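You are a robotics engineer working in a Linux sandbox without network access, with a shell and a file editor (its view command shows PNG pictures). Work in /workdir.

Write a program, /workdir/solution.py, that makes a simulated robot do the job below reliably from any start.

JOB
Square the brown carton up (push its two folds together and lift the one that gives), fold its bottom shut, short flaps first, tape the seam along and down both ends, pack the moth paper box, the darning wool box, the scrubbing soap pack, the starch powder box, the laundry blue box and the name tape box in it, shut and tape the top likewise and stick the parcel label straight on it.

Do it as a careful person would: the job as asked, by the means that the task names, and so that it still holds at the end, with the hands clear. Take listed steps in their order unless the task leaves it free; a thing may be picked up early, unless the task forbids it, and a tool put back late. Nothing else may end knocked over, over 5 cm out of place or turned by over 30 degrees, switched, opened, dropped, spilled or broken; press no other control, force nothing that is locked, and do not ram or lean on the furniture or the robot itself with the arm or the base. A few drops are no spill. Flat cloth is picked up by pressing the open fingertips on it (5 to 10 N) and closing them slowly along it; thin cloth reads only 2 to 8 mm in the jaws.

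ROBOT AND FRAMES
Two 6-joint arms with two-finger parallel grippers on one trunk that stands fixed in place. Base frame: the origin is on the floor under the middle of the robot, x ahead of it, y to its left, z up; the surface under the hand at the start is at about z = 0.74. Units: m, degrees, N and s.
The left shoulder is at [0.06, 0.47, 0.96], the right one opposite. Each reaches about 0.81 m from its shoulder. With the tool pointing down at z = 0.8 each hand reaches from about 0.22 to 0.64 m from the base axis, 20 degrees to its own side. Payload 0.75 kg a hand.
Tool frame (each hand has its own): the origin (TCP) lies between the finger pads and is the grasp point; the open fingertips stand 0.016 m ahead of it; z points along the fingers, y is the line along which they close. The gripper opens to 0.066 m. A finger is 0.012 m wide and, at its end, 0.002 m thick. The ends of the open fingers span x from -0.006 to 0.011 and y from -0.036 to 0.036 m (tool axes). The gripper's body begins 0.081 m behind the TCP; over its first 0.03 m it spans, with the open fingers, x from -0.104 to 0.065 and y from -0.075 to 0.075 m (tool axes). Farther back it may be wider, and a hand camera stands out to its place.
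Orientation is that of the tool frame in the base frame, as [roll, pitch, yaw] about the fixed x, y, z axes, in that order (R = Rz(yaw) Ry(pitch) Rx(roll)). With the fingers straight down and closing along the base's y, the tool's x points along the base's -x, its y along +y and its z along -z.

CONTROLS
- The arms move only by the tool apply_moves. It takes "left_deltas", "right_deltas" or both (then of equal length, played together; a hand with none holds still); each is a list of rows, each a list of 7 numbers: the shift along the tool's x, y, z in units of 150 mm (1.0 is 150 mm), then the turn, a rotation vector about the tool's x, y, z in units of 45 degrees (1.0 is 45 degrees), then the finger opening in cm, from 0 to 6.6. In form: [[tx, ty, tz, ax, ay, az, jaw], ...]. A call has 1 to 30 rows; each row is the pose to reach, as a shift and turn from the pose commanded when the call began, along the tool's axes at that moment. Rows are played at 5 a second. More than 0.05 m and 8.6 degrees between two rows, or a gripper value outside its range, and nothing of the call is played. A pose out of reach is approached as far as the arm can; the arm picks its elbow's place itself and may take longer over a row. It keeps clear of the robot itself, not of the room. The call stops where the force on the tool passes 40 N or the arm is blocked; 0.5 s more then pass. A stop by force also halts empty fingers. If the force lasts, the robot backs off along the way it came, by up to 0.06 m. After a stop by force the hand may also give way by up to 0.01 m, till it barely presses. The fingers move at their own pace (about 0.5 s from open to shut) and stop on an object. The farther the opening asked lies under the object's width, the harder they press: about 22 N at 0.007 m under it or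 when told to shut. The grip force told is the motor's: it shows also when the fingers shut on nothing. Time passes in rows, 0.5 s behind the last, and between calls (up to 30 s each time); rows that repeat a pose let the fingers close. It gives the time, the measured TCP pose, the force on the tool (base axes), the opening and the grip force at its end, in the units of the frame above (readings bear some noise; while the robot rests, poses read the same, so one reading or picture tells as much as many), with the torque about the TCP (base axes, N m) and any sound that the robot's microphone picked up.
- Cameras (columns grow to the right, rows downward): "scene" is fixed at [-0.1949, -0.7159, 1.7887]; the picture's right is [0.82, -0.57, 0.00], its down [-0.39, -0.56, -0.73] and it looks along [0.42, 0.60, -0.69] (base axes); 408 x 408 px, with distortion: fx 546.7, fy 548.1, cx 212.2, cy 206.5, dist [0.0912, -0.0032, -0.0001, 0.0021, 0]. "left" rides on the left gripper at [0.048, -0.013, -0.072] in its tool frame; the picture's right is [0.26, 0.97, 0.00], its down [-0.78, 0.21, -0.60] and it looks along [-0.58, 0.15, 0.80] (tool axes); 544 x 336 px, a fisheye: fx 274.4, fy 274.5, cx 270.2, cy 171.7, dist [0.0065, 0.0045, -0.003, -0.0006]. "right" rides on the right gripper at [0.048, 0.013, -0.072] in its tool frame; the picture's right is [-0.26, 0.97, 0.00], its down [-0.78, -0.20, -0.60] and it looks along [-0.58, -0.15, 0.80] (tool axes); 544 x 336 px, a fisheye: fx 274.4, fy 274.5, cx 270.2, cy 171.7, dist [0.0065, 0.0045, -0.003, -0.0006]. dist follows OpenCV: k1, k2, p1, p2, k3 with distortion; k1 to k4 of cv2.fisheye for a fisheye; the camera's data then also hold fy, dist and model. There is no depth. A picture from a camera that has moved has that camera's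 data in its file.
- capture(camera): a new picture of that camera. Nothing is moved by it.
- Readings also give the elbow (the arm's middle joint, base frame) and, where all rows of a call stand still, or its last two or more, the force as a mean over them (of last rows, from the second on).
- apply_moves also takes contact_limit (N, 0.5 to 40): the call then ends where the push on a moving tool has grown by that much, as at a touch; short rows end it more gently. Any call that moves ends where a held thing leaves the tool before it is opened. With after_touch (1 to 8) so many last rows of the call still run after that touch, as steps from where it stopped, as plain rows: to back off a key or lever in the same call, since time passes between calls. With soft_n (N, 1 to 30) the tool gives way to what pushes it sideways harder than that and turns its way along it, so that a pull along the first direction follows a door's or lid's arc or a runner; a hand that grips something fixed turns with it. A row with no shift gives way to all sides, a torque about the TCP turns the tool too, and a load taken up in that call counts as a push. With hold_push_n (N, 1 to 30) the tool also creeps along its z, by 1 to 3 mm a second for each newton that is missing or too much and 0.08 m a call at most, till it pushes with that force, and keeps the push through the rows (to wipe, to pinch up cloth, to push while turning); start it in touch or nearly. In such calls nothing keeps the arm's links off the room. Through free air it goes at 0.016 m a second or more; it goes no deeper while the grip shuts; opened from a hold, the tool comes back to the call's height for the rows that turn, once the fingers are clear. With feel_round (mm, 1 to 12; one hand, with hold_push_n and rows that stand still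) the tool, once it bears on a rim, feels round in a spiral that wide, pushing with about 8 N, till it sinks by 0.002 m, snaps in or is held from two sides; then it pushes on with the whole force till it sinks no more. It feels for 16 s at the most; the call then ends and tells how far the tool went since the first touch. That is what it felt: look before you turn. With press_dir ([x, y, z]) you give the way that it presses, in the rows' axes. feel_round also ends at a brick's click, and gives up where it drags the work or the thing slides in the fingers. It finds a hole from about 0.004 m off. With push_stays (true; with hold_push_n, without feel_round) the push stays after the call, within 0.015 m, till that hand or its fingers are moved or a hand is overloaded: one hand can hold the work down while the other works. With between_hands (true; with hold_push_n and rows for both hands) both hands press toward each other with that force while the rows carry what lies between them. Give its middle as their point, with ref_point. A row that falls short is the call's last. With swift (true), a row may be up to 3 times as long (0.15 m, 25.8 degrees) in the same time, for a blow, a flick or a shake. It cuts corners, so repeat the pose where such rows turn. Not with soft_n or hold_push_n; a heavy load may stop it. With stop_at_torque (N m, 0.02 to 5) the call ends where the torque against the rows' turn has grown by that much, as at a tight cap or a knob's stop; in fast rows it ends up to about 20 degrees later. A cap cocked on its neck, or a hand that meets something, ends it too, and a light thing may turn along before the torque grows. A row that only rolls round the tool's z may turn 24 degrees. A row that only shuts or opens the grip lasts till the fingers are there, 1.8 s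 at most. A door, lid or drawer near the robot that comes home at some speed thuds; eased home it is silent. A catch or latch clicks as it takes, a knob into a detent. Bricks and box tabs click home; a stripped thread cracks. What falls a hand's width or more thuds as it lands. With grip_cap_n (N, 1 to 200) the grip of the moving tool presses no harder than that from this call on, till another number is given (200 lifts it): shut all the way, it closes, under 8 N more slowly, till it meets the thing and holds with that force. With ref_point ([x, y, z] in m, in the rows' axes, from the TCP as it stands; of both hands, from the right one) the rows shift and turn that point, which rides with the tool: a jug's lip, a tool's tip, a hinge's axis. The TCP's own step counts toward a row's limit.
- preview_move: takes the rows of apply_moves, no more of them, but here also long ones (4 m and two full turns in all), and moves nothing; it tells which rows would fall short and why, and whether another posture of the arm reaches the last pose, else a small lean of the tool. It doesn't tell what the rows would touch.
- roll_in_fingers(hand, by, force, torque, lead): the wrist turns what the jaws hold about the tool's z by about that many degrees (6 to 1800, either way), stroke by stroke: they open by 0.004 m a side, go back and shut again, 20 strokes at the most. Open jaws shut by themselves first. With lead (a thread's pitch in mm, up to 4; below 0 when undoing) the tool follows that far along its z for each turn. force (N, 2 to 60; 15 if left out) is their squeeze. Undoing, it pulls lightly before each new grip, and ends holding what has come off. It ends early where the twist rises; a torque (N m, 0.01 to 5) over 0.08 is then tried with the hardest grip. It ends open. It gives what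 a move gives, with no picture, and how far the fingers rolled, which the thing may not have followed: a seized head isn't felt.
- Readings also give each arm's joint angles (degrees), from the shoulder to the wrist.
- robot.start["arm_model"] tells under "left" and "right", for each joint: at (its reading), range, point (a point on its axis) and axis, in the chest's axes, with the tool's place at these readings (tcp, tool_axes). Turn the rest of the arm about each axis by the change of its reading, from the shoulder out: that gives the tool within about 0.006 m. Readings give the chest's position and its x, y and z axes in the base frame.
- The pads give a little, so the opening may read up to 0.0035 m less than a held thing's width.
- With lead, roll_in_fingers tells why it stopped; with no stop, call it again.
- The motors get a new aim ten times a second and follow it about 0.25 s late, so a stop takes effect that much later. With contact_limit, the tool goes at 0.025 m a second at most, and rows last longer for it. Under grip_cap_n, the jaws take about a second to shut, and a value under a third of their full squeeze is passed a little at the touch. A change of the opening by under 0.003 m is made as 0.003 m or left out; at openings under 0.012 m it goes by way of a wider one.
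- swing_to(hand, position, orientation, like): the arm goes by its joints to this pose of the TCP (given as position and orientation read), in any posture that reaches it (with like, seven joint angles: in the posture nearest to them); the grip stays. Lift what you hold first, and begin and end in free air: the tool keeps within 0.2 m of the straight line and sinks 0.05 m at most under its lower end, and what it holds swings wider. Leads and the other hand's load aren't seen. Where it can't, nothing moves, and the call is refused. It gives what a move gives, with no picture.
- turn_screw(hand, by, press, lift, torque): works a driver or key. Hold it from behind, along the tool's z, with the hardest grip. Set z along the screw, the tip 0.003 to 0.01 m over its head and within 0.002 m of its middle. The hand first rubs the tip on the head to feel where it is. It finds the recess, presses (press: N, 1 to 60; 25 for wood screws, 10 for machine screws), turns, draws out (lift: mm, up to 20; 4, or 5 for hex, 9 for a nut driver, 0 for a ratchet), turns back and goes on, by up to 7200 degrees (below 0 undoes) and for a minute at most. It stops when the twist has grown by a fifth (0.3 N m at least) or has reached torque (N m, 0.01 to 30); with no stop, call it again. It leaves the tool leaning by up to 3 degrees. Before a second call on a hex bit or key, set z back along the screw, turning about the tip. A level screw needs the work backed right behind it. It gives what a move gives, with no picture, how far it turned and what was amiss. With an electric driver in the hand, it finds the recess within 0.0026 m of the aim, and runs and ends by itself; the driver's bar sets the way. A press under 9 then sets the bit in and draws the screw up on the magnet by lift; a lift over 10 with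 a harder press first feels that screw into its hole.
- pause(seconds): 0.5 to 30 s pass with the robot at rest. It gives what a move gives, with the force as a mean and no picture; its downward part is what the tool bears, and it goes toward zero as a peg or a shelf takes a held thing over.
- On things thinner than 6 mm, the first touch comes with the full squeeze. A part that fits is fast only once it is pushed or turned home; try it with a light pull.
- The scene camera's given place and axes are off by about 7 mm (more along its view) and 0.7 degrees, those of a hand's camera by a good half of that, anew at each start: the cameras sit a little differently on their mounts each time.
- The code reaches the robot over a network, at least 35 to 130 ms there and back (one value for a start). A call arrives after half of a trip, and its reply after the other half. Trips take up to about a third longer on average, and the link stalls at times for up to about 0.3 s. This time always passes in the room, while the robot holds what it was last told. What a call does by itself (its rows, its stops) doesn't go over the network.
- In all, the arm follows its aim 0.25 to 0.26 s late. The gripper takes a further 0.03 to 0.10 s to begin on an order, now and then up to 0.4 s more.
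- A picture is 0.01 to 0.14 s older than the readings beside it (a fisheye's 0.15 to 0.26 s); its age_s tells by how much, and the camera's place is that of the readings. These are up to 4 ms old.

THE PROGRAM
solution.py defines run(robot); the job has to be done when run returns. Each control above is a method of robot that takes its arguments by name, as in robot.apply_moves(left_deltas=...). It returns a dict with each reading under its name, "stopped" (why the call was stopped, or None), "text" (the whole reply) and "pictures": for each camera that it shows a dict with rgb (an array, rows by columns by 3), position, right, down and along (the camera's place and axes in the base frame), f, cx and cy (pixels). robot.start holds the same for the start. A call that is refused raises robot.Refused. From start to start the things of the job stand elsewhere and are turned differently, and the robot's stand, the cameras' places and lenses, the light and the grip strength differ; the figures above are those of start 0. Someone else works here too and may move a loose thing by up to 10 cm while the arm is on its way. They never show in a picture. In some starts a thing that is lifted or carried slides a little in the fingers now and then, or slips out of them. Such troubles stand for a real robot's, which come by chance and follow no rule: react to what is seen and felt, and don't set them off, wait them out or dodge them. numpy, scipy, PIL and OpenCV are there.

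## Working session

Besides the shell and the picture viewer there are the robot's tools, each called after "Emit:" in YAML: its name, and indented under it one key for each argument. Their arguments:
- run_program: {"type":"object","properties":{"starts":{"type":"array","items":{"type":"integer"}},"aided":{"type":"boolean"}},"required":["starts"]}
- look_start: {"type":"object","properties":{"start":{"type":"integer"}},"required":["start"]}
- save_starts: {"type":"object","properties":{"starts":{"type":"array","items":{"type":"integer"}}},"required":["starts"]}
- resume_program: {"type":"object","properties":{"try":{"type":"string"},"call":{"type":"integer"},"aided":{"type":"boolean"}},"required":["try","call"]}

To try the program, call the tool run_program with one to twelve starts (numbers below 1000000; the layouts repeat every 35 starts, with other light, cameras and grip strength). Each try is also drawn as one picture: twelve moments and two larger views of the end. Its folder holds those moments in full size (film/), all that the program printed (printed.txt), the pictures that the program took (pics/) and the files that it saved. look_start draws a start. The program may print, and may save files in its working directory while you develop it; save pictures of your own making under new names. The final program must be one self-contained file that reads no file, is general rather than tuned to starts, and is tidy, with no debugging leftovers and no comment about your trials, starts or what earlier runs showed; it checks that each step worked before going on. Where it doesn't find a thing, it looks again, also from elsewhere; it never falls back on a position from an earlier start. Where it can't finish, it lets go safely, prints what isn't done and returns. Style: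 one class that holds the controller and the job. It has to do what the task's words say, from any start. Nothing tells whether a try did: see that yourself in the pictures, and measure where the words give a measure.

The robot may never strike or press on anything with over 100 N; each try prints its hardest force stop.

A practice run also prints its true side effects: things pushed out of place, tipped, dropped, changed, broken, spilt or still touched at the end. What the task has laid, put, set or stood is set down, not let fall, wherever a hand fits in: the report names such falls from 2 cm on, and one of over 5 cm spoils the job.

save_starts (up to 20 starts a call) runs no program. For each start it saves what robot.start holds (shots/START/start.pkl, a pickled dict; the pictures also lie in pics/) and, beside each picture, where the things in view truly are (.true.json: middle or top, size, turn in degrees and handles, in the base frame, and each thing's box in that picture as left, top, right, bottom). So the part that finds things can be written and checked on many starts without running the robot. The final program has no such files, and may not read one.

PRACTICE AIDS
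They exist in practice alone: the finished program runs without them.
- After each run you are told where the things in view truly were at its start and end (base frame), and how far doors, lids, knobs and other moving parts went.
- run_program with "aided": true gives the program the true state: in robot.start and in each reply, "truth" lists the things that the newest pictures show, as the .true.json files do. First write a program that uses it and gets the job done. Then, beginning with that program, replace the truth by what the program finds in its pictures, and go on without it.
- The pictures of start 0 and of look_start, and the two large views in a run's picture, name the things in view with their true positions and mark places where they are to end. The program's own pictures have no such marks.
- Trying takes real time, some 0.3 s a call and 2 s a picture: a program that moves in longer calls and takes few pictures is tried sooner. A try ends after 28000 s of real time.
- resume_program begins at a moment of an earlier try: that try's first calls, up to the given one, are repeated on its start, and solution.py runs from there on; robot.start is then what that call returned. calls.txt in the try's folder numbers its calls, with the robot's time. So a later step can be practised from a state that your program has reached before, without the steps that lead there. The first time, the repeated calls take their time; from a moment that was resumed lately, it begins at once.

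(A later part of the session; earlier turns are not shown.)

```bash
cd /workdir; cat src/00_head.py src/10_arm.py src/20_camera.py
```

```text
"""Square up, tape, pack, shut and label a carton with two arms."""
import itertools
import re
from collections import namedtuple
from functools import partial
from types import SimpleNamespace

import cv2
import numpy as np
from scipy.spatial.distance import cdist
from scipy.spatial.transform import Rotation

HANDS = ("left", "right")
OTHER = {"left": "right", "right": "left"}
X, Y, UP = np.eye(3)
ZERO = np.zeros(3)
TABLE, BOARD_TOP = 0.74, 1.07

# A waypoint: TCP position, tool axes, opening (cm) and wanted push (N). None keeps the last value.
Aim = namedtuple("Aim", "p R jaw push", defaults=(None, None, None, None))


class Failed(Exception):
    """A step of the job did not work."""


# ---------------------------------------------------------------- geometry

def vec(*values):
    return np.array(values, float)


def unit(v):
    return np.asarray(v, float) / np.linalg.norm(v)


def turn(axis, degrees):
    return cv2.Rodrigues(unit(axis) * np.radians(degrees))[0]


def rx(degrees):
    return turn((1, 0, 0), degrees)


def ry(degrees):
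    return turn((0, 1, 0), degrees)


def rz(degrees):
    return turn((0, 0, 1), degrees)


def rotvec(R):
    """Rotation vector in degrees."""
    return np.degrees(Rotation.from_matrix(R).as_rotvec())


def from_rotvec(degrees):
    return cv2.Rodrigues(np.radians(np.asarray(degrees, float)))[0]


def axes(z, y):
    """Tool axes with the fingers along z, closing as nearly as possible along y."""
    z = unit(z)
    y = unit(y - z * np.dot(y, z))
    return np.column_stack([np.cross(y, z), y, z])


def sind(degrees):
    return np.sin(np.radians(degrees))


def cosd(degrees):
    return np.cos(np.radians(degrees))


def wrap(degrees, period=360):
    return (degrees + period / 2) % period - period / 2


def heading(v):
    return np.degrees(np.arctan2(v[1], v[0]))


def aim(point, R, offset, jaw=None, push=None):
    """The waypoint that puts the tool's point `offset` at `point`."""
    return Aim(point - R @ np.asarray(offset, float), R, jaw, push)


def placed(path, x, y, yaw):
    """Waypoints given in the frame of a thing that stands on the table, in the base frame."""
    if not isinstance(path, Aim):
        return [placed(point, x, y, yaw) for point in path]
    R = rz(yaw)
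    return Aim(R @ path.p + (x, y, TABLE), R @ path.R, path.jaw, R @ (ZERO if path.push is None else path.push))


def raised(point, height, jaw=None):
    return point._replace(p=point.p + height * UP, jaw=point.jaw if jaw is None else jaw)


def pair(stages):
    """The two hands' paths from stages that hold a waypoint for each."""
    return [list(path) for path in zip(*stages)]


def leaning(degrees):
    """Tool axes with the fingers down and toward +x, the hand's camera on the +x side."""
    return axes(vec(sind(degrees), 0, -cosd(degrees)), -Y)


DOWN = axes(-UP, Y)


# ---------------------------------------------------------------- arm model

SIDE = {"left": -1, "right": 1}
SHOULDER = {hand: vec(0.06, -0.47 * side, 0.96) for hand, side in SIDE.items()}
UPPER_ARM, FOREARM, WRIST_TO_TCP, ELBOW_OFFSET = 0.3059, 0.3, 0.2, 11.31
REACH = 0.601
JOINT_MIN, JOINT_MAX = vec(-175, -104, 2, -175, -105, -175), vec(175, 70, 178, 175, 126, 175)
JOINT_STIFFNESS = vec(86, 290, 300, 45, 93, 20)
JOINT_FRICTION, FRICTION_PER_SAG = vec(0.28, 0.21, 0.57, 0.19, 0.2, 0.41), vec(0, 0.45, 0, 1, 0, 0)
SLACK = vec(1.5, 1.8, 1.45, 0.4, 0.2, 0.5)  # share of the friction that a small reversal has to overcome


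def links(hand, q):
    """TCP, tool axes, elbow, wrist and the six joint axes."""
    side = SIDE[hand]
    waist = rz(side * q[0])
    elbow = SHOULDER[hand] + waist @ ry(q[1] + ELBOW_OFFSET)[:, 2] * UPPER_ARM
    forearm = waist @ ry(q[1] + q[2])
    wrist = elbow + forearm[:, 2] * FOREARM
    rolled = forearm @ rz(side * q[3])
    R = rolled @ ry(q[4]) @ rz(side * q[5])
    hinges = np.array([side * UP, waist[:, 1], waist[:, 1], side * forearm[:, 2], rolled[:, 1], side * R[:, 2]])
    return wrist + R[:, 2] * WRIST_TO_TCP, R, elbow, wrist, hinges


def forward(hand, q):
    return links(hand, q)[:2]


def stretch(hand, p, R):
    """Distance from the shoulder to the wrist."""
    return np.linalg.norm(p - R[:, 2] * WRIST_TO_TCP - SHOULDER[hand])


def postures(hand, p, R):
    """Both wrist postures for a pose; a pose out of reach is drawn in."""
    side = SIDE[hand]
    w = p - R[:, 2] * WRIST_TO_TCP - SHOULDER[hand]
    d = np.clip(np.linalg.norm(w), 0.06, REACH)
    waist, dip = heading(w), np.degrees(np.arctan2(np.hypot(w[0], w[1]), w[2]))
    upper = np.degrees(np.arccos((UPPER_ARM ** 2 + d * d - FOREARM ** 2) / (2 * UPPER_ARM * d)))
    lower = np.degrees(np.arccos((FOREARM ** 2 + d * d - UPPER_ARM ** 2) / (2 * FOREARM * d)))
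    shoulder = dip - upper - ELBOW_OFFSET
    M = (rz(waist) @ ry(dip + lower)).T @ R
    bend = np.degrees(np.arccos(np.clip(M[2, 2], -1, 1)))
    roll, twist = heading(M[:, 2]), np.degrees(np.arctan2(M[2, 1], -M[2, 0]))
    return [vec(side * waist, shoulder, dip + lower - shoulder, side * wrap(roll + flip), sign * bend,
                side * wrap(twist + flip)) for sign, flip in ((1, 0), (-1, 180))]


def nearest(hand, q, p, R):
    """The joint angles for a pose that follow on from q."""
    return min((q + wrap(other - q) for other in postures(hand, p, R)), key=lambda other: np.abs(other - q).sum())


def margin(q):
    return min((q - JOINT_MIN).min(), (JOINT_MAX - q).min())


def ease(hand, start, path):
    """How well the arm follows a path from these joint angles: 1 is with ease, below 0 it cannot."""
    q, least = start, 1.0
    for a, b in zip([path[0], *path], path):
        spin = rotvec(a.R.T @ b.R)
        count = 1 + int(max(np.linalg.norm(b.p - a.p) / 0.04, np.linalg.norm(spin) / 12))
        for t in np.arange(1, count + 1) / count:
            p, R = a.p + t * (b.p - a.p), a.R @ from_rotvec(t * spin)
            q = nearest(hand, q, p, R)
            least = min(least, margin(q) / 10, (abs(q[4]) - 6) / 10, (REACH - 0.002 - stretch(hand, p, R)) / 0.02)
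    return least


def posture(hand, path):
    """The ease of a path and the joint angles to begin it with; the wrist bent forward is preferred."""
    options = []
    for q in postures(hand, path[0].p, path[0].R):
        options.append((ease(hand, q, path), q))
        if options[-1][0] > 0.8:
            break
    return max(options, key=lambda option: option[0] + 0.1 * (option[1][4] > 0))


def yielding(hand, q, force, offset=(0, 0, 0)):
    """How far the joints give, in degrees, to a force on the tool's point `offset`."""
    p, R, elbow, wrist, hinges = links(hand, q)
    levers = p + R @ np.asarray(offset, float) - np.array([SHOULDER[hand]] * 2 + [elbow] + [wrist] * 3)
    return np.degrees(np.cross(hinges, levers) @ force / JOINT_STIFFNESS)


def sag(hand, q):
    """How far the joints give, in degrees, to the arm's own weight."""
    _, R, elbow, wrist, hinges = links(hand, q)
    shoulder, z = SHOULDER[hand], R[:, 2]
    levers = np.array([UP, 0.86 * (elbow - shoulder) + 2.06 * (wrist - shoulder) + 0.25 * z,
                       1.74 * (wrist - elbow), 0.5 * z, 0.37 * z, UP])
    return np.einsum("ij,ij->i", hinges, np.cross(levers, -UP))


# Points of the hand in its tool frame: the tip of the shut fingers, one finger's outside, and the rest.
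TIP, TIP_EDGE = vec(0.0025, 0, 0.016), vec(-0.003, 0, 0.016)
FINGER = np.array([(x, y, z) for xs, y, z in (((-0.003, 0.008), 0.002, 0.016), ((-0.013, 0.015), 0.015, -0.015),
                                              ((-0.022, 0.025), 0.024, -0.04)) for x in xs])
PALM = np.array([(x, y, z) for x in (-0.034, 0.019) for y in (-0.075, 0, 0.075) for z in (-0.072, -0.105)]
                + [(x, y, z) for x, zs in ((-0.104, (-0.087, -0.13)), (0.065, (-0.065, -0.1)))
                   for y in (-0.025, 0.025) for z in zs]
                + [(x, y, z) for x in (-0.03, 0.03) for y in (-0.035, 0.035) for z in (-0.16, -0.23)])
NOTHING = np.zeros((0, 3))
READY = vec(0, -25, 110)
ASIDE = vec(0, -30, 115, 0, 85, 0)
JOINT_SWEEP = vec(1, 1, 1, 0.5, 0.5, 0.25)


def body(hand, q, jaw, held=NOTHING):
    """Points on the underside of the forearm (the first six), on the hand and on what it holds."""
    p, R, elbow, wrist, _ = links(hand, q)
    finger = FINGER + (0, jaw / 200, 0)
    return np.vstack([elbow + np.arange(6)[:, None] * (wrist - elbow) / 5 - 0.035 * UP,
                      p + np.vstack([finger, finger * (1, -1, 1), PALM, held]) @ R.T])


def clearances(hand, points, blocks):
    """How far an arm's points stay from its own shoulder and from each block."""
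    return np.array([np.linalg.norm(points[6:] - SHOULDER[hand], axis=1).min() - 0.11,
                     *(block.distances(points).min() for block in blocks)])


def merit(hand, path, blocks):
    """How well an arm follows a path among blocks: 1 is with ease, below 0 it cannot."""
    if max(stretch(hand, point.p, point.R) for point in path) > REACH:
        return -1
    least, q = posture(hand, path)
    for point in path if least > 0 else []:
        q = nearest(hand, q, point.p, point.R)
        least = min(least, clearances(hand, body(hand, q, point.jaw or 0), blocks).min() / 0.008)
    return least


def sweep(change):
    """A measure of how far a change of the joints moves the hand."""
    return np.abs(change * JOINT_SWEEP).max(axis=-1)


class Block(namedtuple("Block", "centre yaw size top")):
    """An upright block that stands for a thing or for a place."""

    @property
    def pose(self):
        return self.centre[0], self.centre[1], self.yaw

    def distances(self, points):
        cos, sin = cosd(self.yaw), sind(self.yaw)
        flat = np.abs((points[:, :2] - self.centre[:2]) @ ((cos, -sin), (sin, cos))) - np.divide(self.size, 2)
        outside = np.column_stack([flat, points[:, 2] - self.top])
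        return np.linalg.norm(np.maximum(outside, 0), axis=1) + np.minimum(outside.max(axis=1), 0)

    def footprint(self):
        along, across = np.meshgrid(*(np.linspace(-size / 2, size / 2, 2 + int(size / 0.025)) for size in self.size))
        return np.column_stack([along.ravel(), across.ravel(), 0 * along.ravel()]) @ rz(self.yaw).T + (*self.centre[:2], 0)

    def gap(self, other):
        return other.distances(self.footprint()).min()


# ---------------------------------------------------------------- hand cameras

# How far an arm may truly be from its readings: six joints (degrees), its camera's place (mm) and axes (degrees).
FAULT_SPREAD = vec(2, 0.7, 1, 4, 2.5, 3, 3, 3, 3, 0.3, 0.3, 0.3)
GRID = np.s_[2::4, 2::4]


def grown(mask, size):
    return cv2.dilate(mask.astype(np.uint8), np.ones((size, size), np.uint8)) > 0


def shrunk(mask, size):
    return ~grown(~mask, size)


def opened(mask, size):
    """The mask without its thin parts."""
    return mask & grown(shrunk(mask, size + 1), size + 3)


def hulls(mask):
    """The mask with each of its patches filled out to its convex hull."""
    filled = np.zeros(mask.shape, np.uint8)
    for contour in cv2.findContours(mask.astype(np.uint8), cv2.RETR_EXTERNAL, cv2.CHAIN_APPROX_SIMPLE)[0]:
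        hull = cv2.convexHull(contour)
        cv2.fillPoly(filled, [hull if cv2.contourArea(hull) < 3 * cv2.contourArea(contour) else contour], 1)
    return filled > 0


def colours(rgb):
    """Masks of the things' colours, and of the dark grey of the robot, which may hide them."""
    h, s, v = cv2.split(cv2.cvtColor(cv2.GaussianBlur(rgb.astype(np.float32) / 255, (3, 3), 0.7), cv2.COLOR_RGB2HSV))

    def tone(first, last, saturation, value=0.2):
        return ((h - first) % 360 < (last - first) % 360) & (s > saturation) & (v > value)

    green, white, red = tone(80, 180, 0.09), (s < 0.16) & (v > 0.62), tone(350, 14, 0.45)
    vivid = green & (s > (np.median(s[green]) if green.any() else 0.2) + 0.11)
    printed = {"green": vivid, "purple": tone(245, 300, 0.2), "blue": tone(195, 240, 0.3), "red": red,
               "yellow": tone(42, 80, 0.65) | tone(47, 80, 0.52) | tone(56, 80, 0.38), "pink": tone(315, 2, 0.17, 0.3) & ~red}
    _, panels, stats, _ = cv2.connectedComponentsWithStats(np.uint8(white | (s < 0.3) & (v > 0.7) & ~green), connectivity=4)
    masks = {"table": green & ~vivid, "white": white & ~green, "saturation": s,
             "grey": grown(shrunk((v < 0.56) & ((s < 0.27) | (s * v < 0.09)) & ~green | (v < 0.15), 5), 5)}
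    dark = (v < 0.2) & ~tone(80, 180, 0.09, 0.13)
    for name, mask in printed.items():
        core = shrunk(mask, 3)
        touching = np.bincount(panels[grown(core, 7)], minlength=len(stats))
        own = touching > 1.2 * np.sqrt(stats[:, cv2.CC_STAT_AREA])
        masks[name] = hulls(mask | (panels > 0) & own[panels] | dark & grown(core, 11))
    masks["carton"] = opened(tone(24, 60, 0.24, 0.22) & ~masks["yellow"], 4)
    masks["grey"] |= grown(shrunk(tone(20, 75, 0.2, 0) & (v <= 0.24), 3), 3)
    return masks


def view_of(hand, q, picture):
    """A picture with its camera's place in the tool frame; q are the joint angles as they read."""
    p, R = forward(hand, q)
    camera = Rotation.from_matrix(np.column_stack([picture[key] for key in ("right", "down", "along")])).as_matrix()
    view = SimpleNamespace(hand=hand, q=q, eye=R.T @ (picture["position"] - p), mount=R.T @ camera, patches={},
                           lens=np.array([[picture["f"], 0, picture["cx"]], [0, picture["fy"], picture["cy"]], [0, 0, 1]]),
                           dist=np.asarray(picture["dist"], float), masks=colours(picture["rgb"]))
    rows, columns = np.indices(picture["rgb"].shape[:2])
    view.rays = rays(view, np.stack([columns[GRID], rows[GRID]], axis=-1))
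    return view


def place(view, fault):
    """Set the true place and axes of the view's camera."""
    p, R = forward(view.hand, view.q + fault[:6])
    view.origin, view.axes = p + R @ (view.eye + fault[6:9] / 1000), R @ from_rotvec(fault[9:]) @ view.mount
    return view


def rays(view, pixels):
    """Directions of pixels in the camera's axes."""
    flat = cv2.fisheye.undistortPoints(np.asarray(pixels, float).reshape(-1, 1, 2), view.lens, view.dist)[:, 0]
    directions = np.column_stack([flat, np.ones(len(flat))])
    return directions / np.linalg.norm(directions, axis=1, keepdims=True)


def project(view, points):
    """Pixels of points given in the base frame."""
    x, y, z = np.moveaxis((np.asarray(points) - view.origin) @ view.axes, -1, 0)
    radius = np.hypot(x, y) + 1e-12
    angle = np.minimum(np.arctan2(radius, z), 1.5)
    scale = angle * np.polyval([*view.dist[::-1], 1], angle ** 2) / radius
    return np.stack([x * scale, y * scale], axis=-1) * np.diag(view.lens)[:2] + view.lens[:2, 2]


def shows(view, colour, points):
    """How much of a colour the points show, and which of them can be seen at all."""
    column, row = np.moveaxis(np.rint(project(view, points)).astype(int), -1, 0)
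    height, width = view.masks[colour].shape
    inside = (column >= 0) & (column < width) & (row >= 0) & (row < height)
    column, row = column * inside, row * inside
    return inside * view.masks[colour][row, column], inside & ~view.masks["grey"][row, column]


def patches(view, colour):
    """A colour's patches: their areas and middles, the grid cells they fill and the rays along their borders.

    Borders are left out where the robot or the picture's edge cuts a patch off."""
    if colour not in view.patches:
        mask = shrunk(grown(view.masks[colour], 3), 3).astype(np.uint8)
        cut = np.pad(grown(view.masks["grey"] & (colour != "white"), 7)[3:-3, 3:-3], 3, constant_values=True)
        found, filled = SimpleNamespace(middles=[], border=NOTHING), np.zeros_like(mask)
        hollow = colour == "carton"
        for contour in cv2.findContours(mask, cv2.RETR_LIST if hollow else cv2.RETR_EXTERNAL, cv2.CHAIN_APPROX_NONE)[0]:
            area, contour = cv2.contourArea(contour), contour[:, 0]
            if area > (600 if hollow else 50):
                along = np.roll(contour, -2, axis=0) - np.roll(contour, 2, axis=0)
                outward = along[:, ::-1] * (-1, 1) / (np.linalg.norm(along, axis=1, keepdims=True) + 1e-9)
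                border = rays(view, contour + 0.45 * outward)
                found.middles.append((area, unit(border.mean(axis=0))))
                found.border = np.vstack([found.border, border[~cut[contour[:, 1], contour[:, 0]]][::2]])
                cv2.drawContours(filled, [contour], 0, 1, cv2.FILLED)
        found.cells = (filled & mask if hollow else filled)[GRID].ravel() > 0
        view.patches[colour] = found
    return view.patches[colour]


def beyond(view, solids, directions):
    """How many pixels the rays pass outside the silhouette of some convex solids; negative inside."""
    distances = []
    for corners in solids:
        corners = (corners - view.origin) @ view.axes
        middle = unit(corners.mean(axis=0))
        flat = corners[:, :2] - np.outer(corners @ middle, middle[:2])
        hull = corners[cv2.convexHull(np.float32(flat / np.maximum(corners @ middle, 1e-3)[:, None]), returnPoints=False)[:, 0]]
        planes = np.cross(hull, np.roll(hull, -1, axis=0))
        planes /= np.linalg.norm(planes, axis=1, keepdims=True) * -np.sign(planes.sum(axis=0) @ middle) + 1e-15
        distances.append((directions @ planes.T).max(axis=1))
    return np.min(distances, axis=0) * view.lens[0, 0]


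def adjust(residuals, start, spread, scales):
    """Robust least squares on pixel residuals, held near `start` by the given spreads."""
    x = np.array(start, float)
    for scale in scales:
        now = residuals(x)
        slopes = np.column_stack([(residuals(x + step) - now) / 0.01 for step in np.diag(0.01 * spread)])
        weighted = slopes.T * (0.1 / scale ** 2 / (1 + (now / (2 * scale)) ** 2) ** 2)
        x -= spread * np.linalg.solve(weighted @ slopes + np.eye(len(x)), weighted @ now + (x - start) / spread)
    return x


def agreement(views, colour, solids):
    """From 0 to 1: how well a colour fills the silhouette of the solids, and no more."""
    inside, around = [], []
    for view in views:
        cells, distances = patches(view, colour).cells, beyond(view, solids, view.rays)
        hidden = view.masks["grey"][GRID].ravel() & (colour != "white")
        inside.append(cells[(distances < -1.5) & ~hidden])
        around.append(cells[(distances > 1.5) & (distances < 7) & ~hidden])
    inside, around = np.concatenate(inside), np.concatenate(around)
    return inside.sum() / (len(inside) + 1) * (~around).sum() / (len(around) + 1)


def fit(views, colour, shape, starts, spread, enough=0.9):
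    """The best agreement and the values for which `shape` gives it, tried from several starts."""
    best = -1, None
    for x in starts:
        for gate, scales in ((45, (24, 16, 12, 8)), (20, (8, 4, 4)), (7, (2, 2, 1, 1))):
            solids, borders = shape(x), [patches(view, colour).border for view in views]
            borders = [border[np.abs(beyond(view, solids, border)) < gate] for view, border in zip(views, borders)]

            def residuals(values):
                moved = shape(values)
                return np.concatenate([beyond(view, moved, border) for view, border in zip(views, borders)])

            x = adjust(residuals, x, spread, scales)
        best = max(best, (agreement(views, colour, shape(x)), x), key=lambda pair: pair[0])
        if best[0] > enough:
            break
    return best


def spots(views, colour, height, count=3):
    """Where on the table the largest patches of a colour lie, taken at some height above it."""
    found = []
    for view in views:
        for area, middle in patches(view, colour).middles:
            ray = view.axes @ middle
            reach = (TABLE + height - view.origin[2]) / min(ray[2], -1e-3)
            x, y, _ = view.origin + reach * ray
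            if 0.2 < x < 0.8 and abs(y) < 0.85:
                found.append((area * min(reach, 0.5) ** 2, x, y))
    return [(x, y) for _, x, y in sorted(found, reverse=True)[:count]]


MAP = np.stack(np.meshgrid(np.arange(0.1, 0.95, 0.005), np.arange(-0.9, 0.9, 0.005), [TABLE], indexing="ij"), -1)[:, :, 0]


def chart(views, colour):
    """For each cell of the table's plane, the share of the views that see a colour there."""
    hits, seen = np.sum([shows(view, colour, MAP) for view in views], axis=0)
    return hits / np.maximum(seen, 1)


def largest(mask):
    """The points of the map in its largest connected patch."""
    _, labels, stats, _ = cv2.connectedComponentsWithStats(mask.astype(np.uint8))
    return MAP[labels == 1 + stats[1:, cv2.CC_STAT_AREA].argmax()] if mask.any() else NOTHING
```

```bash
cd /workdir; cat src/30_models.py src/35_poses.py
```

```text
# ---------------------------------------------------------------- the things' shapes

ITEMS = {"moth paper box": ("green", (0.09, 0.054, 0.024)), "darning wool box": ("purple", (0.088, 0.05, 0.03)),
         "scrubbing soap pack": ("yellow", (0.085, 0.052, 0.034)), "starch powder box": ("pink", (0.08, 0.05, 0.038)),
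         "laundry blue box": ("blue", (0.075, 0.048, 0.03)), "name tape box": ("red", (0.07, 0.042, 0.026))}
GUN, LABEL = "tape gun", "parcel label"
CUBE = np.array(list(itertools.product((0, 1), repeat=3)), float)
LONG, SHORT, HEIGHT, FLAP, CARD = 0.24, 0.17, 0.101, 0.0855, 0.0035
SHUT_HEIGHT = HEIGHT + 2 * CARD
LABEL_SIZE, FEEDER_TOP = (0.114, 0.076), 0.075
# The carton's axes run along its long walls, from its bottom to its top, and from its front to its back wall.
# Its attitude is its turn about the first of them, starting from how it lies at first.
LYING, INVERTED, UPRIGHT = 0, -90, 90
BOTTOM, TOP = 0, 1
LONG_FLAPS, SHORT_FLAPS = np.s_[0::2], np.s_[1::2]


def cuboid(size, centre=(0, 0, 0)):
    return (CUBE - 0.5) * size + centre


def carton_plates(attitude, wall, flaps):
    """Walls and flaps of the carton about its middle; flaps holds four angles for each end."""
    long_side, short_side, axis = vec(LONG, 0, 0), SHORT * vec(cosd(wall), 0, sind(wall)), vec(0, 1, 0)
    corner, plates = -(long_side + short_side) / 2, []
    for index, side in enumerate((long_side, short_side, -long_side, -short_side)):
        along = unit(side)
        out = vec(along[2], 0, -along[0])
        plates.append(corner - axis * HEIGHT / 2 + CUBE @ [side, axis * HEIGHT, out * CARD])
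        for end, angle in zip((-axis, axis), flaps[:, index]):
            hinge = corner + along * 0.004 + out * CARD / 2 + end * (HEIGHT / 2 - CARD * (index % 2))
            reach, face = end * cosd(angle) - out * sind(angle), out * cosd(angle) + end * sind(angle)
            plates.append(hinge - face * CARD / 2 + CUBE @ [side - along * 0.008, reach * FLAP, face * CARD])
        corner = corner + side
    return np.array(plates) @ rx(attitude).T


def resting(solids):
    return solids - UP * solids[..., 2].min()


def set_down(solids, x, y, yaw):
    R = rz(yaw)
    return [corners @ R.T + (x, y, TABLE) for corners in solids]


# The red parts of the gun as it lies on its side, nose along x: its handle and the hub of its roll.
GUN_SHAPE = [cuboid((0.1275, 0.02, 0.03), (-0.0897, -0.0176, 0.028)),
             np.array([(0.034 + 0.0357 * cosd(a), 0.009 + 0.0357 * sind(a), 0.053) for a in range(0, 360, 15)])]
GUN_SIZE = (0.307, 0.125, 0.058)
LABEL_SHAPE = [cuboid((*LABEL_SIZE, 0.0005), (0, 0, FEEDER_TOP))]


def forms(name):
    """A thing's colour, and its solids and size for each way in which it may rest."""
    if name == GUN:
        return "red", [(GUN_SHAPE, GUN_SIZE)]
    if name == LABEL:
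        return "white", [(LABEL_SHAPE, (*LABEL_SIZE, FEEDER_TOP))]
    colour, (length, width, height) = ITEMS[name]
    return colour, [([resting(cuboid(size))], size) for size in ((length, width, height), (length, height, width))]


def in_plain_sight(view, colour, solids):
    """Whether each of the solids is near and shows most of itself."""
    for corners in solids:
        middle = corners.mean(axis=0)
        inner = middle + np.multiply.outer((0.3, 0.7), corners - middle)
        if np.linalg.norm(middle - view.origin) > 0.55 or shows(view, colour, inner)[0].mean() < 0.6:
            return False
    return True


def recognise(views, name, expected=None):
    """The block of a thing that the views show, or None."""
    colour, options = forms(name)
    best = 0.7, None
    for solids, size in options:
        starts = [vec(*expected.pose)] if expected else []
        starts += [vec(x, y, yaw) for x, y in spots(views, colour, 0.7 * size[2], 3 + len(views) // 2)
                   for yaw in range(0, 360 if name == GUN else 180, 45)]
        score, x = fit(views, colour, lambda x: set_down(solids, *x), starts, vec(0.03, 0.03, 30))
        if score > best[0] and any(in_plain_sight(view, colour, set_down(solids, *x)) for view in views):
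            near = expected.yaw if expected and name in ITEMS else 0
            yaw = near + wrap(x[2] - near, 360 if name == GUN else 180)
            best = score, Block(vec(*x[:2], TABLE), yaw, size[:2], TABLE + size[2])
        if best[0] > 0.85:
            break
    return best[1]


# ---------------------------------------------------------------- the hands' poses at the things
# All are in the frame of the thing: on the table under its middle, x along its length. Those at the carton
# are for the left hand at its -x end; turned by 180 degrees they serve the right hand.

def fold_aims(yaw, left, right, leans=(0, 0), push=ZERO):
    """The shut fingertips at these points of the base frame, at the two folds of the flat carton."""
    return (aim(left, rz(yaw) @ leaning(18 + leans[0]) @ rz(180), TIP_EDGE, 0, 0.85 * push),
            aim(right, rz(yaw + 180) @ leaning(22 + leans[1]) @ rz(180), TIP_EDGE, 0, -push))


def fork_aim(wall, force):
    """The right hand's open fingers astride the right fold; the frame lies at the left fold."""
    lean, jaw = np.interp(wall, (90, 135), (38, 24)), 0.03
    corner = vec(LONG + 2 * CARD * sind(wall) + SHORT * cosd(wall), 0, 2 * CARD + SHORT * sind(wall))
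    tips = corner - jaw / 2 * vec(cosd(lean) + 2 * sind(lean) / np.tan(np.radians(max(wall, 90 - lean))), 0, sind(lean))
    push = vec(np.interp(wall, (60, 90), (4, 2)), 0, np.interp(wall, (60, 90), (1.5, 8)))
    return aim(tips, rz(180) @ leaning(lean) @ rz(-90), TIP, 100 * jaw, -force * push)


def squeeze_aim(hand, attitude, roll, hold, height, gap=0.0, force=0.0):
    """Open fingers on a short wall; `hold` is their place on it in the carton's axes."""
    side = rz(180 * HANDS.index(hand))
    tilt = np.interp(attitude, (INVERTED, LYING, UPRIGHT), (10, 0, 17))
    point = rx(attitude) @ hold + height * UP - side @ X * (LONG / 2 + CARD + gap)
    return aim(point, rx(attitude + roll) @ side @ ry(tilt) @ axes(X, Y), TIP, 4.5, side @ X * force)


def short_flap_aim(hinge, angle, radius=0.06, force=0.0):
    """The shut fingertips on the outside of a short flap."""
    outside = vec(-cosd(angle), 0, sind(angle))
    point = vec(0.0015 - LONG / 2, 0, hinge) + radius * vec(sind(angle), 0, cosd(angle)) + 0.004 * outside
    return aim(point, leaning(np.interp(angle, (120, 150), (20, 3))), TIP, 0, -outside * force)


def long_flap_aim(hinge, angle, side, force=0.0, gap=0.0):
    """The shut fingers on the far long flap, outside it (side 1) or inside (-1).

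    Their flank bears on its edge while it is steep, their tips on its face after that."""
    along, face = vec(0, -sind(angle), cosd(angle)), side * vec(0, cosd(angle), sind(angle))
    on_edge = FLAP * along + 0.02 * (X - UP) + side * (0.016 + gap) * Y
    on_face = 0.06 * along + 0.003 * face
    point = vec(0, SHORT / 2 - 0.0015, hinge) + on_edge + np.clip((side * angle - 35) / 45, 0, 1) * (on_face - on_edge)
    return aim(point, leaning(45), TIP, 0, -force * vec(0, 0.6 * face[1], max(face[2], 0.3)))


def couple_aims(azimuth, distance, lever, height):
    """Two fingertips on opposite walls, off their middles; the left one's wall faces `azimuth`."""
    point = rz(azimuth) @ vec(distance, lever, 0)
    return [aim(side * point + height * UP, axes(vec(0, -side, -1), side * X), TIP, 0) for side in (1, -1)]


# Held by its handle, the gun sinks nose down till the handle lies on the camera's housing.
GUN_GRIP, GUN_DROOP = Aim(vec(-0.055, -0.0175, 0.026), DOWN, 5.0), 41
GUN_IN_TOOL = ry(GUN_DROOP) @ DOWN
GUN_ROLLER = GUN_IN_TOOL @ vec(0.201, -0.0335, 0)


def roller_aim(x, z, slope, push=ZERO):
    """The gun's roller on the line of the seam; it travels toward -x, the handle `slope` degrees up from there."""
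    nose, flank = vec(cosd(slope), 0, -sind(slope)), vec(sind(slope), 0, cosd(slope))
    return aim(vec(x, 0, z), np.column_stack([nose, flank, np.cross(nose, flank)]) @ GUN_IN_TOOL.T, GUN_ROLLER, 0, push)


def gun_way_down(pose):
    """The gun's nose is set down first, and its handle is lowered about it."""
    arc = [Aim(GUN_GRIP.p + 0.2 * vec(1 - cosd(angle), 0, sind(angle)), DOWN, 0) for angle in (GUN_DROOP, 30, 20, 10, 0)]
    return placed([raised(arc[0], 0.07), raised(arc[0], 0.02), *arc], *pose)


def item_grip(block, lean, offset=0.0, flip=0):
    """Fingers across an item, `offset` along it and leaning toward its -x end, or the other way round."""
    depth = min(0.02, block.top - TABLE - 0.009)
    point = aim(vec(offset, 0, block.top - TABLE - depth), ry(-lean) @ DOWN, TIP)
    return Aim(rz(flip) @ point.p, rz(flip) @ point.R, min(6.6, 100 * block.size[1] + 2.2))


def rake_way(block, side, lean, pull):
    """The open fingers hook behind one long side of an item and pull it."""
    R = rz(90 * side) @ leaning(lean) @ rz(180)
    top, jaw = block.top - TABLE, 100 * block.size[0] - 3.5
    behind = block.size[1] / 2 + 0.01 + 0.012 * np.tan(np.radians(lean + 12))
    return placed([aim(vec(0, side * y, top + z), R, TIP, jaw) for y, z in (
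        (0, 0.08), (behind, 0.02), (behind, -0.009), (behind - 0.008 - pull, -0.009), (behind - pull, 0.06))], *block.pose)


def label_way_off(skew, pitch, roll):
    """Fingers above and below the label's free end, at its middle or, skewed, at a corner, and the way off the feeder."""
    pinch = aim(vec(-0.045, -0.0006 * skew, FEEDER_TOP), rz(skew) @ ry(pitch) @ axes(X, roll * UP), TIP, 2.4 / cosd(pitch - 20))
    return [pinch._replace(p=pinch.p + by) for by in (-0.035 * rz(skew) @ X, ZERO, vec(-0.03, 0, 0.01), vec(-0.03, 0, 0.08))]


def label_way_down(skew, roll):
    """The label's hanging end meets the carton's top first, and the rest is lowered about it."""
    R = ry(22 + abs(skew) / 5) @ rz(skew) @ axes(X, roll * UP)
    return [aim(vec(0.057 - 0.102 * cosd(angle), -0.0006 * skew, SHUT_HEIGHT + 0.102 * sind(angle) + up), R, TIP, 0)
            for angle, up in ((36, 0.04), (36, 0.005), (30, 0), (20, 0), (10, 0), (4, 0))]


# The items' places in the carton, in the order of the job: along it, across it, and the items underneath.
SLOTS = ((0.05, -1, ()), (-0.05, -1, ()), (0.05, 1, ()), (-0.05, 1, ()), (0.0, -1, (0, 1)), (0.0, 1, (2, 3)))


def packing_grip(hand, block, slot, flip):
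    """The grip that keeps a hand clear of the carton's ends at an item's place."""
    along = -SIDE[hand] * slot[0]
    return item_grip(block, 15 + 140 * along, -0.4 * along, flip)


def way_in(grip, pose):
    """The way to a grip, from where the hand's camera sees the thing."""
    back = 0.02 * grip.R[:, 0] - 0.09 * grip.R[:, 2]
    return placed([grip._replace(p=grip.p + (*back[:2], 0.09)), raised(grip, 0.035), grip], *pose)
```

```bash
cd /workdir; cat src/40_control.py src/50_sight.py
```

```text
class Packer:
    """The controller of both arms and the steps of the job."""

    def __init__(self, robot):
        self.robot = robot
        self.now = robot.start
        self.arm = {hand: SimpleNamespace(jaw=6.6, load=None, held=NOTHING, put_back=None, fault=np.zeros(12)) for hand in HANDS}
        self.blocks = {"table": Block(vec(0.6, 0), 0, (3, 3), TABLE + 0.08),
                       "stand": Block(vec(-0.2, 0), 0, (0.74, 1.4), TABLE + 0.09),
                       "board": Block(vec(0.85, 0), 0, (0.4, 1.0), BOARD_TOP)}
        self.carton = SimpleNamespace(pose=None, attitude=LYING, wall=2.0, flaps=np.zeros((2, 4)))
        self.free = self.bench = self.gun_home = None
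        self.cameras, self.heard, self.stranded = {}, [], set()
        for hand in HANDS:
            self.rest(hand)
            if hand in self.now.get("pictures", {}):
                view = view_of(hand, self.reading(hand), self.now["pictures"][hand])
                self.cameras[hand] = view.eye, view.mount

    # ------------------------------------------------------------ motion

    def call(self, name, **arguments):
        reply = getattr(self.robot, name)(**arguments)
        if "left_position" in reply:
            self.now = reply
        self.heard += re.findall(r"heard: (.*)", reply["text"])
        return reply

    def reading(self, hand):
        """The joint angles as they read; the tool's pose tells them more finely."""
        q = np.delete(vec(*self.now[hand + "_joint angles"]), 2)
        R = Rotation.from_euler("xyz", self.now[hand + "_orientation"], degrees=True).as_matrix()
        return nearest(hand, q, vec(*self.now[hand + "_position"]), R) if abs(q[4]) > 8 else q

    def joints(self, hand):
        return self.reading(hand) + self.arm[hand].fault[:6]

    def pose(self, hand):
        return forward(hand, self.joints(hand))

    def point(self, hand, offset):
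        p, R = self.pose(hand)
        return p + R @ np.asarray(offset, float)

    def width(self, hand):
        return self.now[hand + "_width"]

    def rest(self, hand):
        """Take the place where the arm has come to rest as its goal."""
        arm = self.arm[hand]
        arm.p, arm.R = self.pose(hand)
        arm.q, arm.push, arm.way, arm.trim = self.joints(hand), ZERO, np.zeros(6), np.zeros(6)
        arm.command = self.lead(hand, arm.q, arm.way, arm.push)

    def lead(self, hand, q, way, push):
        """The pose to command so that the soft joints come to rest at q and press with `push`."""
        arm = self.arm[hand]
        give = sag(hand, q)
        if arm.load is not None:
            give = give + yielding(hand, q, -UP * arm.load[0], arm.load[1])
        friction = JOINT_FRICTION + FRICTION_PER_SAG * np.abs(give)
        return forward(hand, q - arm.fault[:6] - give + way * friction + yielding(hand, q, push) + arm.trim)

    def play(self, tracks, **options):
        """Play rows of (joint angles, opening, push) for one or both hands; tells why they were stopped."""
        commands, origins = {hand: [] for hand in tracks}, []
        for index, rows in enumerate(zip(*tracks.values())):
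            last = {hand: (commands[hand] or [self.arm[hand].command])[-1] for hand in tracks}
            goal = {}
            for hand, (q, jaw, push) in zip(tracks, rows):
                arm = self.arm[hand]
                arm.way = np.clip(arm.way + np.clip(2 * (q - arm.q) / 0.3, -2, 2), -1, 1)
                arm.q, arm.jaw, arm.push = q, jaw, push
                goal[hand] = self.lead(hand, q, arm.way, push)
            spin = {hand: rotvec(last[hand][1].T @ goal[hand][1]) for hand in tracks}
            count = max(1 + int(max(np.linalg.norm(goal[hand][0] - last[hand][0]) / 0.049,
                                    np.linalg.norm(spin[hand]) / 8.4)) for hand in tracks)
            origins += [index] * count
            for hand in tracks:
                p, R = last[hand][:2]
                commands[hand] += [(p + t * (goal[hand][0] - p), R @ from_rotvec(t * spin[hand]), self.arm[hand].jaw)
                                   for t in np.arange(1, count + 1) / count]
        for first in range(0, len(origins), 30):
            rows = {}
            for hand in tracks:
                arm, part = self.arm[hand], commands[hand][first:first + 30]
                p, R = arm.command
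                rows[hand + "_deltas"] = [[*map(float, R.T @ (there - p) / 0.15),
                                           *map(float, rotvec(R.T @ turned) / 45), float(jaw)]
                                          for there, turned, jaw in part]
                arm.command = part[-1][:2]
                arm.p, arm.R = forward(hand, arm.q)
            reply = self.call("apply_moves", **rows, **options)
            stopped = reply["stopped"] or ("out of reach" in reply["text"] and "out of reach")
            if stopped:
                done = origins[first + int(re.search(r"row (\d+)", reply["text"] + " row 1")[1]) - 1]
                return self.resume({hand: track[max(done, 1):] for hand, track in tracks.items()}, stopped, options)
        return None

    def resume(self, tracks, stopped, options):
        """A stop halts both arms. The rest of the rows is played if empty fingers only lost touch with a thing."""
        goals = {hand: (arm.q, arm.jaw, arm.push) for hand, arm in self.arm.items() if hand not in tracks}
        for hand in HANDS:
            self.rest(hand)
        for hand, goal in goals.items():
            if goal[2].any():
                self.play({hand: [goal]})
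        if "held thing" in stopped and not any(len(arm.held) for arm in self.arm.values()):
            return self.play(tracks, **options)
        return stopped

    def move(self, left=None, right=None, step=0.03, swivel=5.5, **options):
        """Move one or both hands in straight lines through a waypoint each, or through lists of equal length."""
        paths = {hand: [path] if isinstance(path, Aim) else path
                 for hand, path in zip(HANDS, (left, right)) if path is not None}
        tracks = {hand: [] for hand in paths}
        last = {hand: Aim(arm.p, arm.R, arm.jaw, arm.push) for hand, arm in self.arm.items() if hand in paths}
        for aims in zip(*paths.values()):
            goal = {hand: Aim(*(old if new is None else new for old, new in zip(last[hand], target)))
                    for hand, target in zip(paths, aims)}
            spin = {hand: rotvec(last[hand].R.T @ goal[hand].R) for hand in paths}
            count = max(1, *(int(np.ceil(max(np.linalg.norm(goal[hand].p - last[hand].p) / step,
                                             np.linalg.norm(spin[hand]) / swivel,
                                             np.linalg.norm(goal[hand].push - last[hand].push) / 3) - 1e-6))
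                             for hand in paths))
            for hand, track in tracks.items():
                a, b = last[hand], goal[hand]
                for t in np.arange(1, count + 1) / count:
                    q = nearest(hand, track[-1][0] if track else self.arm[hand].q,
                                a.p + t * (b.p - a.p), a.R @ from_rotvec(t * spin[hand]))
                    track.append((q, b.jaw, a.push + t * (b.push - a.push)))
            last = goal
        return self.play(tracks, **options)

    def go(self, hand, path, **options):
        return self.move(**{hand: path}, **options)

    def shift(self, hand, by, jaw=None, push=None, **options):
        return self.go(hand, Aim(self.arm[hand].p + by, None, jaw, push), **options)

    def room(self, hand, q):
        """How far an arm and what it holds stay from the other arm, from its own shoulder and from each block."""
        arm, other = self.arm[hand], self.arm[OTHER[hand]]
        points, others = body(hand, q, arm.jaw, arm.held), body(OTHER[hand], other.q, other.jaw, other.held)
        return np.append(cdist(points, others).min() - 0.04, clearances(hand, points, self.blocks.values()))

    def route(self, hand, goal):
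        """What a way through free air lacks in room, and its corners in joint angles."""
        start, ways = self.arm[hand].q, []
        for lifts in itertools.product((0, 12, 25, 40), repeat=2):
            first, last = (q - vec(0, np.clip(q[1] + 95, 0, lift), 0, 0, 0, 0) for q, lift in zip((start, goal), lifts))
            if start[4] * goal[4] > 0:
                ways.append([start, first, last, goal])
            for station in (first[:3], last[:3], READY):
                before, after = (np.concatenate([station, q[3:]]) for q in (start, goal))
                if start[4] * goal[4] > 0:
                    ways.append([start, first, before, after, last, goal])
                    continue
                for q in (before, after):  # the wrist is stretched in a step of its own
                    bent = [vec(*q[:4], np.copysign(20, end[4]), q[5]) for end in (start, goal)]
                    ways.append([start, first, before, *bent, after, last, goal])
        wanted = np.minimum(0.03, np.minimum(self.room(hand, start), self.room(hand, goal)) - 0.004)
        best = np.inf, None
        for way in sorted(ways, key=lambda way: sweep(np.diff(way, axis=0)).sum()):
            lack = 0
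            for q in (q for a, b in zip(way, way[1:]) for q in np.linspace(a, b, 2 + int(sweep(b - a) / 4))[1:]):
                lack = max(lack, (wanted - self.room(hand, q)).max())
                if lack >= best[0]:
                    break
            best = min(best, (lack, way), key=lambda pair: pair[0])
            if lack <= 0:
                break
        return best

    def travel(self, left=None, right=None):
        """Go through free air to given joint angles or to the start of a path. An idle hand makes way."""
        for hand, target in zip(HANDS, (left, right)):
            if target is None:
                continue
            arm, other = self.arm[hand], self.arm[OTHER[hand]]
            if not isinstance(target, np.ndarray):
                arm.jaw = arm.jaw if target[0].jaw is None else target[0].jaw
                easy, target = posture(hand, target)
                if easy < -0.7:
                    raise Failed(f"the {hand} hand does not reach")
            idle = not other.push.any() and not len(other.held) and (hand == "left" or left is None)
            lack, way = self.route(hand, target)
            if idle and target is not ASIDE and (lack > 0.01 or self.room(hand, target)[0] < 0.03):
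                self.withdraw(OTHER[hand])
                way = self.route(hand, target)[1]
            arm.trim, track = np.zeros(6), []
            for a, b in zip(way, way[1:]):
                poses = [forward(hand, q) for q in np.linspace(a, b, 13)]
                pace = max(max(np.linalg.norm(end[0] - begin[0]) / 0.044, np.linalg.norm(rotvec(begin[1].T @ end[1])) / 7.5)
                           for begin, end in zip(poses, poses[1:]))
                count = int(np.ceil(max(12 * pace, np.abs(b - a).max() / 8) - 1e-6))
                track += list(np.linspace(a, b, 1 + (7 if a[4] * b[4] < 0 else count)))[1:]
            stopped = self.play({hand: [(q, arm.jaw, ZERO) for q in track + [target] * 2]})
            if stopped:
                raise Failed(f"the {hand} arm was held up on its way: {stopped}")
            arm.command = self.lead(hand, self.joints(hand), arm.way, ZERO)

    def withdraw(self, hand):
        if sweep(self.arm[hand].q - ASIDE) > 5:
            self.travel(**{hand: ASIDE})

    def settle(self, *hands, tolerance=0.0012, tries=2):
        """Take out what the joints lack of their goal."""
        for _ in range(tries):
            tracks = {}
            for hand in hands:
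                arm = self.arm[hand]
                if np.linalg.norm(arm.p - self.pose(hand)[0]) > tolerance:
                    lack = arm.q - self.joints(hand)
                    lack[np.abs(lack) < 0.08] = 0
                    arm.way = np.clip(arm.way + SLACK * np.sign(lack), -1, 1)
                    arm.trim = np.clip(arm.trim + 0.8 * lack, -3, 3)
                    tracks[hand] = [(arm.q, arm.jaw, arm.push)] * 2
            if not tracks:
                return
            self.play(tracks)

    def grip(self, hand, jaw, rows=4, **options):
        return self.go(hand, [Aim(jaw=jaw)] * rows, **options)

    def touch(self, hand, by, limit=5):
        """Move until the tool meets something; tells whether it did."""
        return bool(self.shift(hand, by, step=0.004, contact_limit=limit))

    # ------------------------------------------------------------ seeing

    def capture(self, hand):
        picture = self.call("capture", camera=hand)["pictures"][hand]
        return place(view_of(hand, self.reading(hand), picture), self.arm[hand].fault)

    def viewpoints(self, hand, target, distance, slants, turns, rolls):
        """Joint angles from which a hand's camera sees the target above the fingers."""
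        eye, mount = self.cameras[hand]
        home = heading(SHOULDER[hand] - target)
        for slant, turned, roll in itertools.product(slants, turns, rolls):
            look = rz(home + turned) @ ry(slant) @ axes(-UP, X) @ rz(roll)
            R = look @ rx(-10) @ mount.T
            easy, q = posture(hand, [aim(target - distance * look[:, 2], R, eye)])
            if easy > 0.6 and q[4] > 0 and self.room(hand, q)[1:].min() > 0.03:
                yield q

    def view_from(self, hand, q):
        self.arm[hand].jaw = 6.6
        self.travel(**{hand: q})
        return self.capture(hand)

    def look(self, hand, target, distance=0.38, slants=(15, 30, 45), turns=(0, -25, 25), rolls=range(0, 360, 45)):
        """A view of the target from the posture that is nearest."""
        options = (list(self.viewpoints(hand, target, distance, slants, turns, rolls))
                   or list(self.viewpoints(hand, target, distance + 0.06, (10, 30, 50), (0, -40, 40), range(0, 360, 45))))
        if not options:
            raise Failed(f"the {hand} camera has no view of {np.round(target, 2)}")
        return self.view_from(hand, min(options, key=lambda q: sweep(q - self.arm[hand].q)))

    def tour(self, hand, target, count=7):
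        """Views of the target from postures that differ as much as they can."""
        options = list(self.viewpoints(hand, target, 0.37, (5, 25, 42), (-70, -35, 0, 35, 70), range(0, 360, 30)))
        chosen = [self.arm[hand].q]
        for _ in range(count):
            chosen.append(max(options, key=lambda q: min(np.linalg.norm((q - other) * JOINT_SWEEP) for other in chosen)))
        chosen, views = chosen[1:], []
        while chosen:
            chosen.sort(key=lambda q: sweep(q - self.arm[hand].q))
            views.append(self.view_from(hand, chosen.pop(0)))
        return views

    def calibrate(self):
        """Find the flat carton, and from many views of it how far each arm is from its readings."""
        flat = resting(carton_plates(LYING, self.carton.wall, self.carton.flaps))
        for attempt in range(3):
            views = [self.look(hand, vec(0.44, y, TABLE), 0.42, (10 + 10 * attempt, 30), (0,))
                     for hand, y in zip(HANDS, (0.15, -0.05))]
            cells = largest(chart(views, "carton") > 0.4)
            if len(cells) < 1500:
                continue
            for hand in HANDS:
                self.withdraw(OTHER[hand])
                views += self.tour(hand, cells.mean(axis=0))
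            middle, size, angle = cv2.minAreaRect(np.float32(largest(chart(views, "carton") > 0.5)[:, :2]))
            yaw = wrap(angle + 90 * (size[0] > size[1]), 180) - 90

            def shape(x):
                for view in views:
                    place(view, x[3:].reshape(2, 12)[HANDS.index(view.hand)])
                return set_down(flat, *x[:3])

            _, x = fit(views, "carton", shape, [vec(*middle, yaw, *np.zeros(24))], vec(0.03, 0.03, 10, *FAULT_SPREAD, *FAULT_SPREAD))
            if np.median([agreement([view], "carton", shape(x)) for view in views]) > 0.8 and min(
                    agreement([view], "carton", shape(x)) for view in views) > 0.55:
                for hand, fault in zip(HANDS, x[3:].reshape(2, 12)):
                    self.arm[hand].fault, self.arm[hand].q = fault, self.arm[hand].q + fault[:6]
                    self.arm[hand].p, self.arm[hand].R = forward(hand, self.arm[hand].q)
                self.expect(pose=x[:3])
                return views
        raise Failed("the flat carton was not found")

    def survey(self):
        """Find the things, the board, the free part of the table and a place on it to work at."""
        views = self.calibrate()
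        for hand, x, y in (("right", 0.42, -0.5), ("right", 0.55, -0.35), ("left", 0.42, 0.55), ("left", 0.55, 0.35)):
            views.append(self.look(hand, vec(x, y, TABLE), 0.42, (10, 25), (0,)))
        carton = self.blocks["carton"].distances(MAP.reshape(-1, 3)).reshape(MAP.shape[:2]) < 0
        self.free = chart(views, "table") > 0.3
        middle = np.abs(MAP[0, :, 1]) < 0.5
        edge = MAP[np.argmax((self.free & ~carton)[:, middle].sum(axis=1) > 0.6 * (~carton)[:, middle].sum(axis=1)), 0, 0]
        self.free = shrunk(grown(self.free | carton, 5), 5) & (MAP[..., 0] > edge)
        self.bench = vec(max(0.385, edge + 0.07), 0.015, -88)
        white = (chart(views, "white") > 0.3) & ~self.free & (MAP[..., 0] > 0.6)
        board = largest(cv2.morphologyEx(np.uint8(grown(white, 3)), cv2.MORPH_OPEN, np.ones((3, 50), np.uint8)) > 0)
        if len(board):
            foot = board[board[:, 0] < board[:, 0].min() + 0.03]
            low, high = foot.min(axis=0), foot.max(axis=0)
            self.blocks["board"] = Block(vec(low[0] + 0.15, (low[1] + high[1]) / 2), 0, (0.3, high[1] - low[1]), BOARD_TOP)
        for name in (GUN, LABEL, *ITEMS):
            if not self.accept(name, recognise(views, name)):
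                self.seek(name)
        self.blocks["table"] = self.blocks["table"]._replace(top=TABLE)
        self.gun_home = self.blocks[GUN]

    def accept(self, name, block):
        """Note where a thing was seen, unless it was mistaken for a part of another."""
        if block is None or name in ITEMS and any(self.blocks[other].distances(block.centre[None])[0] < -0.02
                                                  for other in (GUN, "board") if other in self.blocks):
            return False
        self.blocks[name] = block
        if name == LABEL:
            self.blocks["feeder"] = block._replace(centre=block.centre + 0.0256 * rz(block.yaw)[:, 0], size=(0.118, 0.12))
        return True

    def seek(self, name):
        """Look for a thing, first where it was and then all over the table."""
        known = self.blocks.get(name)
        near = known.centre if known else vec(0.45, 0.4 if name in ITEMS else -0.4, TABLE)
        others = [vec(x, y, TABLE) for x in (0.38, 0.58) for y in (-0.55, -0.33, -0.11, 0.11, 0.33, 0.55)]
        for index, target in enumerate([near, near] + sorted(others, key=lambda other: np.linalg.norm(other - near))):
            view = self.look(HANDS[int(target[1] < 0)], target, rolls=range(index % 2 * 90, 360, 180))
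            if self.accept(name, recognise([view], name, known)):
                return
        raise Failed(f"the {name} was not found")

    def expect(self, **state):
        """Note the state of the carton."""
        carton = self.carton
        vars(carton).update(state)
        corners = resting(carton_plates(carton.attitude, carton.wall, carton.flaps)).reshape(-1, 3)
        self.blocks["carton"] = Block(vec(*carton.pose[:2], TABLE), carton.pose[2], 2 * np.abs(corners[:, :2]).max(axis=0),
                                      TABLE + corners[:, 2].max())

    def see_carton(self, hands=HANDS, walls=()):
        """Measure the carton's place and the angles of its walls and of the flaps that are up; gives the views."""
        carton = self.carton
        loose = np.zeros((2, 4))
        if carton.attitude != LYING:
            loose[int(carton.attitude == UPRIGHT)] = 1
        free = (loose > 0) & (carton.flaps < 75)

        def shape(x):
            flaps = carton.flaps.copy()
            flaps[free] = x[4:]
            return set_down(resting(carton_plates(carton.attitude, x[3], flaps)), *x[:3])

        for attempt in range(3):
            middle = vec(*carton.pose[:2], (TABLE + self.blocks["carton"].top) / 2)
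            views = [self.look(hand, middle, 0.4 + 0.02 * attempt, (25, 40), ((0, -25, 25), (-40,), (40,))[attempt])
                     for hand in (HANDS if attempt else hands)]
            poses = [carton.pose] + [(*spot, carton.pose[2] + turned) for turned in (0, -35, 35)
                                     for spot in spots(views, "carton", middle[2] - TABLE, len(views))]
            starts = [vec(*pose, wall, *carton.flaps[free]) for pose in poses for wall in (carton.wall, *walls)]
            spread = vec(0.03, 0.03, 15, 20 if carton.attitude == LYING else 3, *[12] * free.sum())
            score, x = fit(views, "carton", shape, starts, spread, 0.85)
            if score > 0.7:
                carton.flaps[free] = x[4:]
                self.expect(pose=x[:3], wall=x[3])
                return views
        raise Failed("the carton is not as it should be")
```

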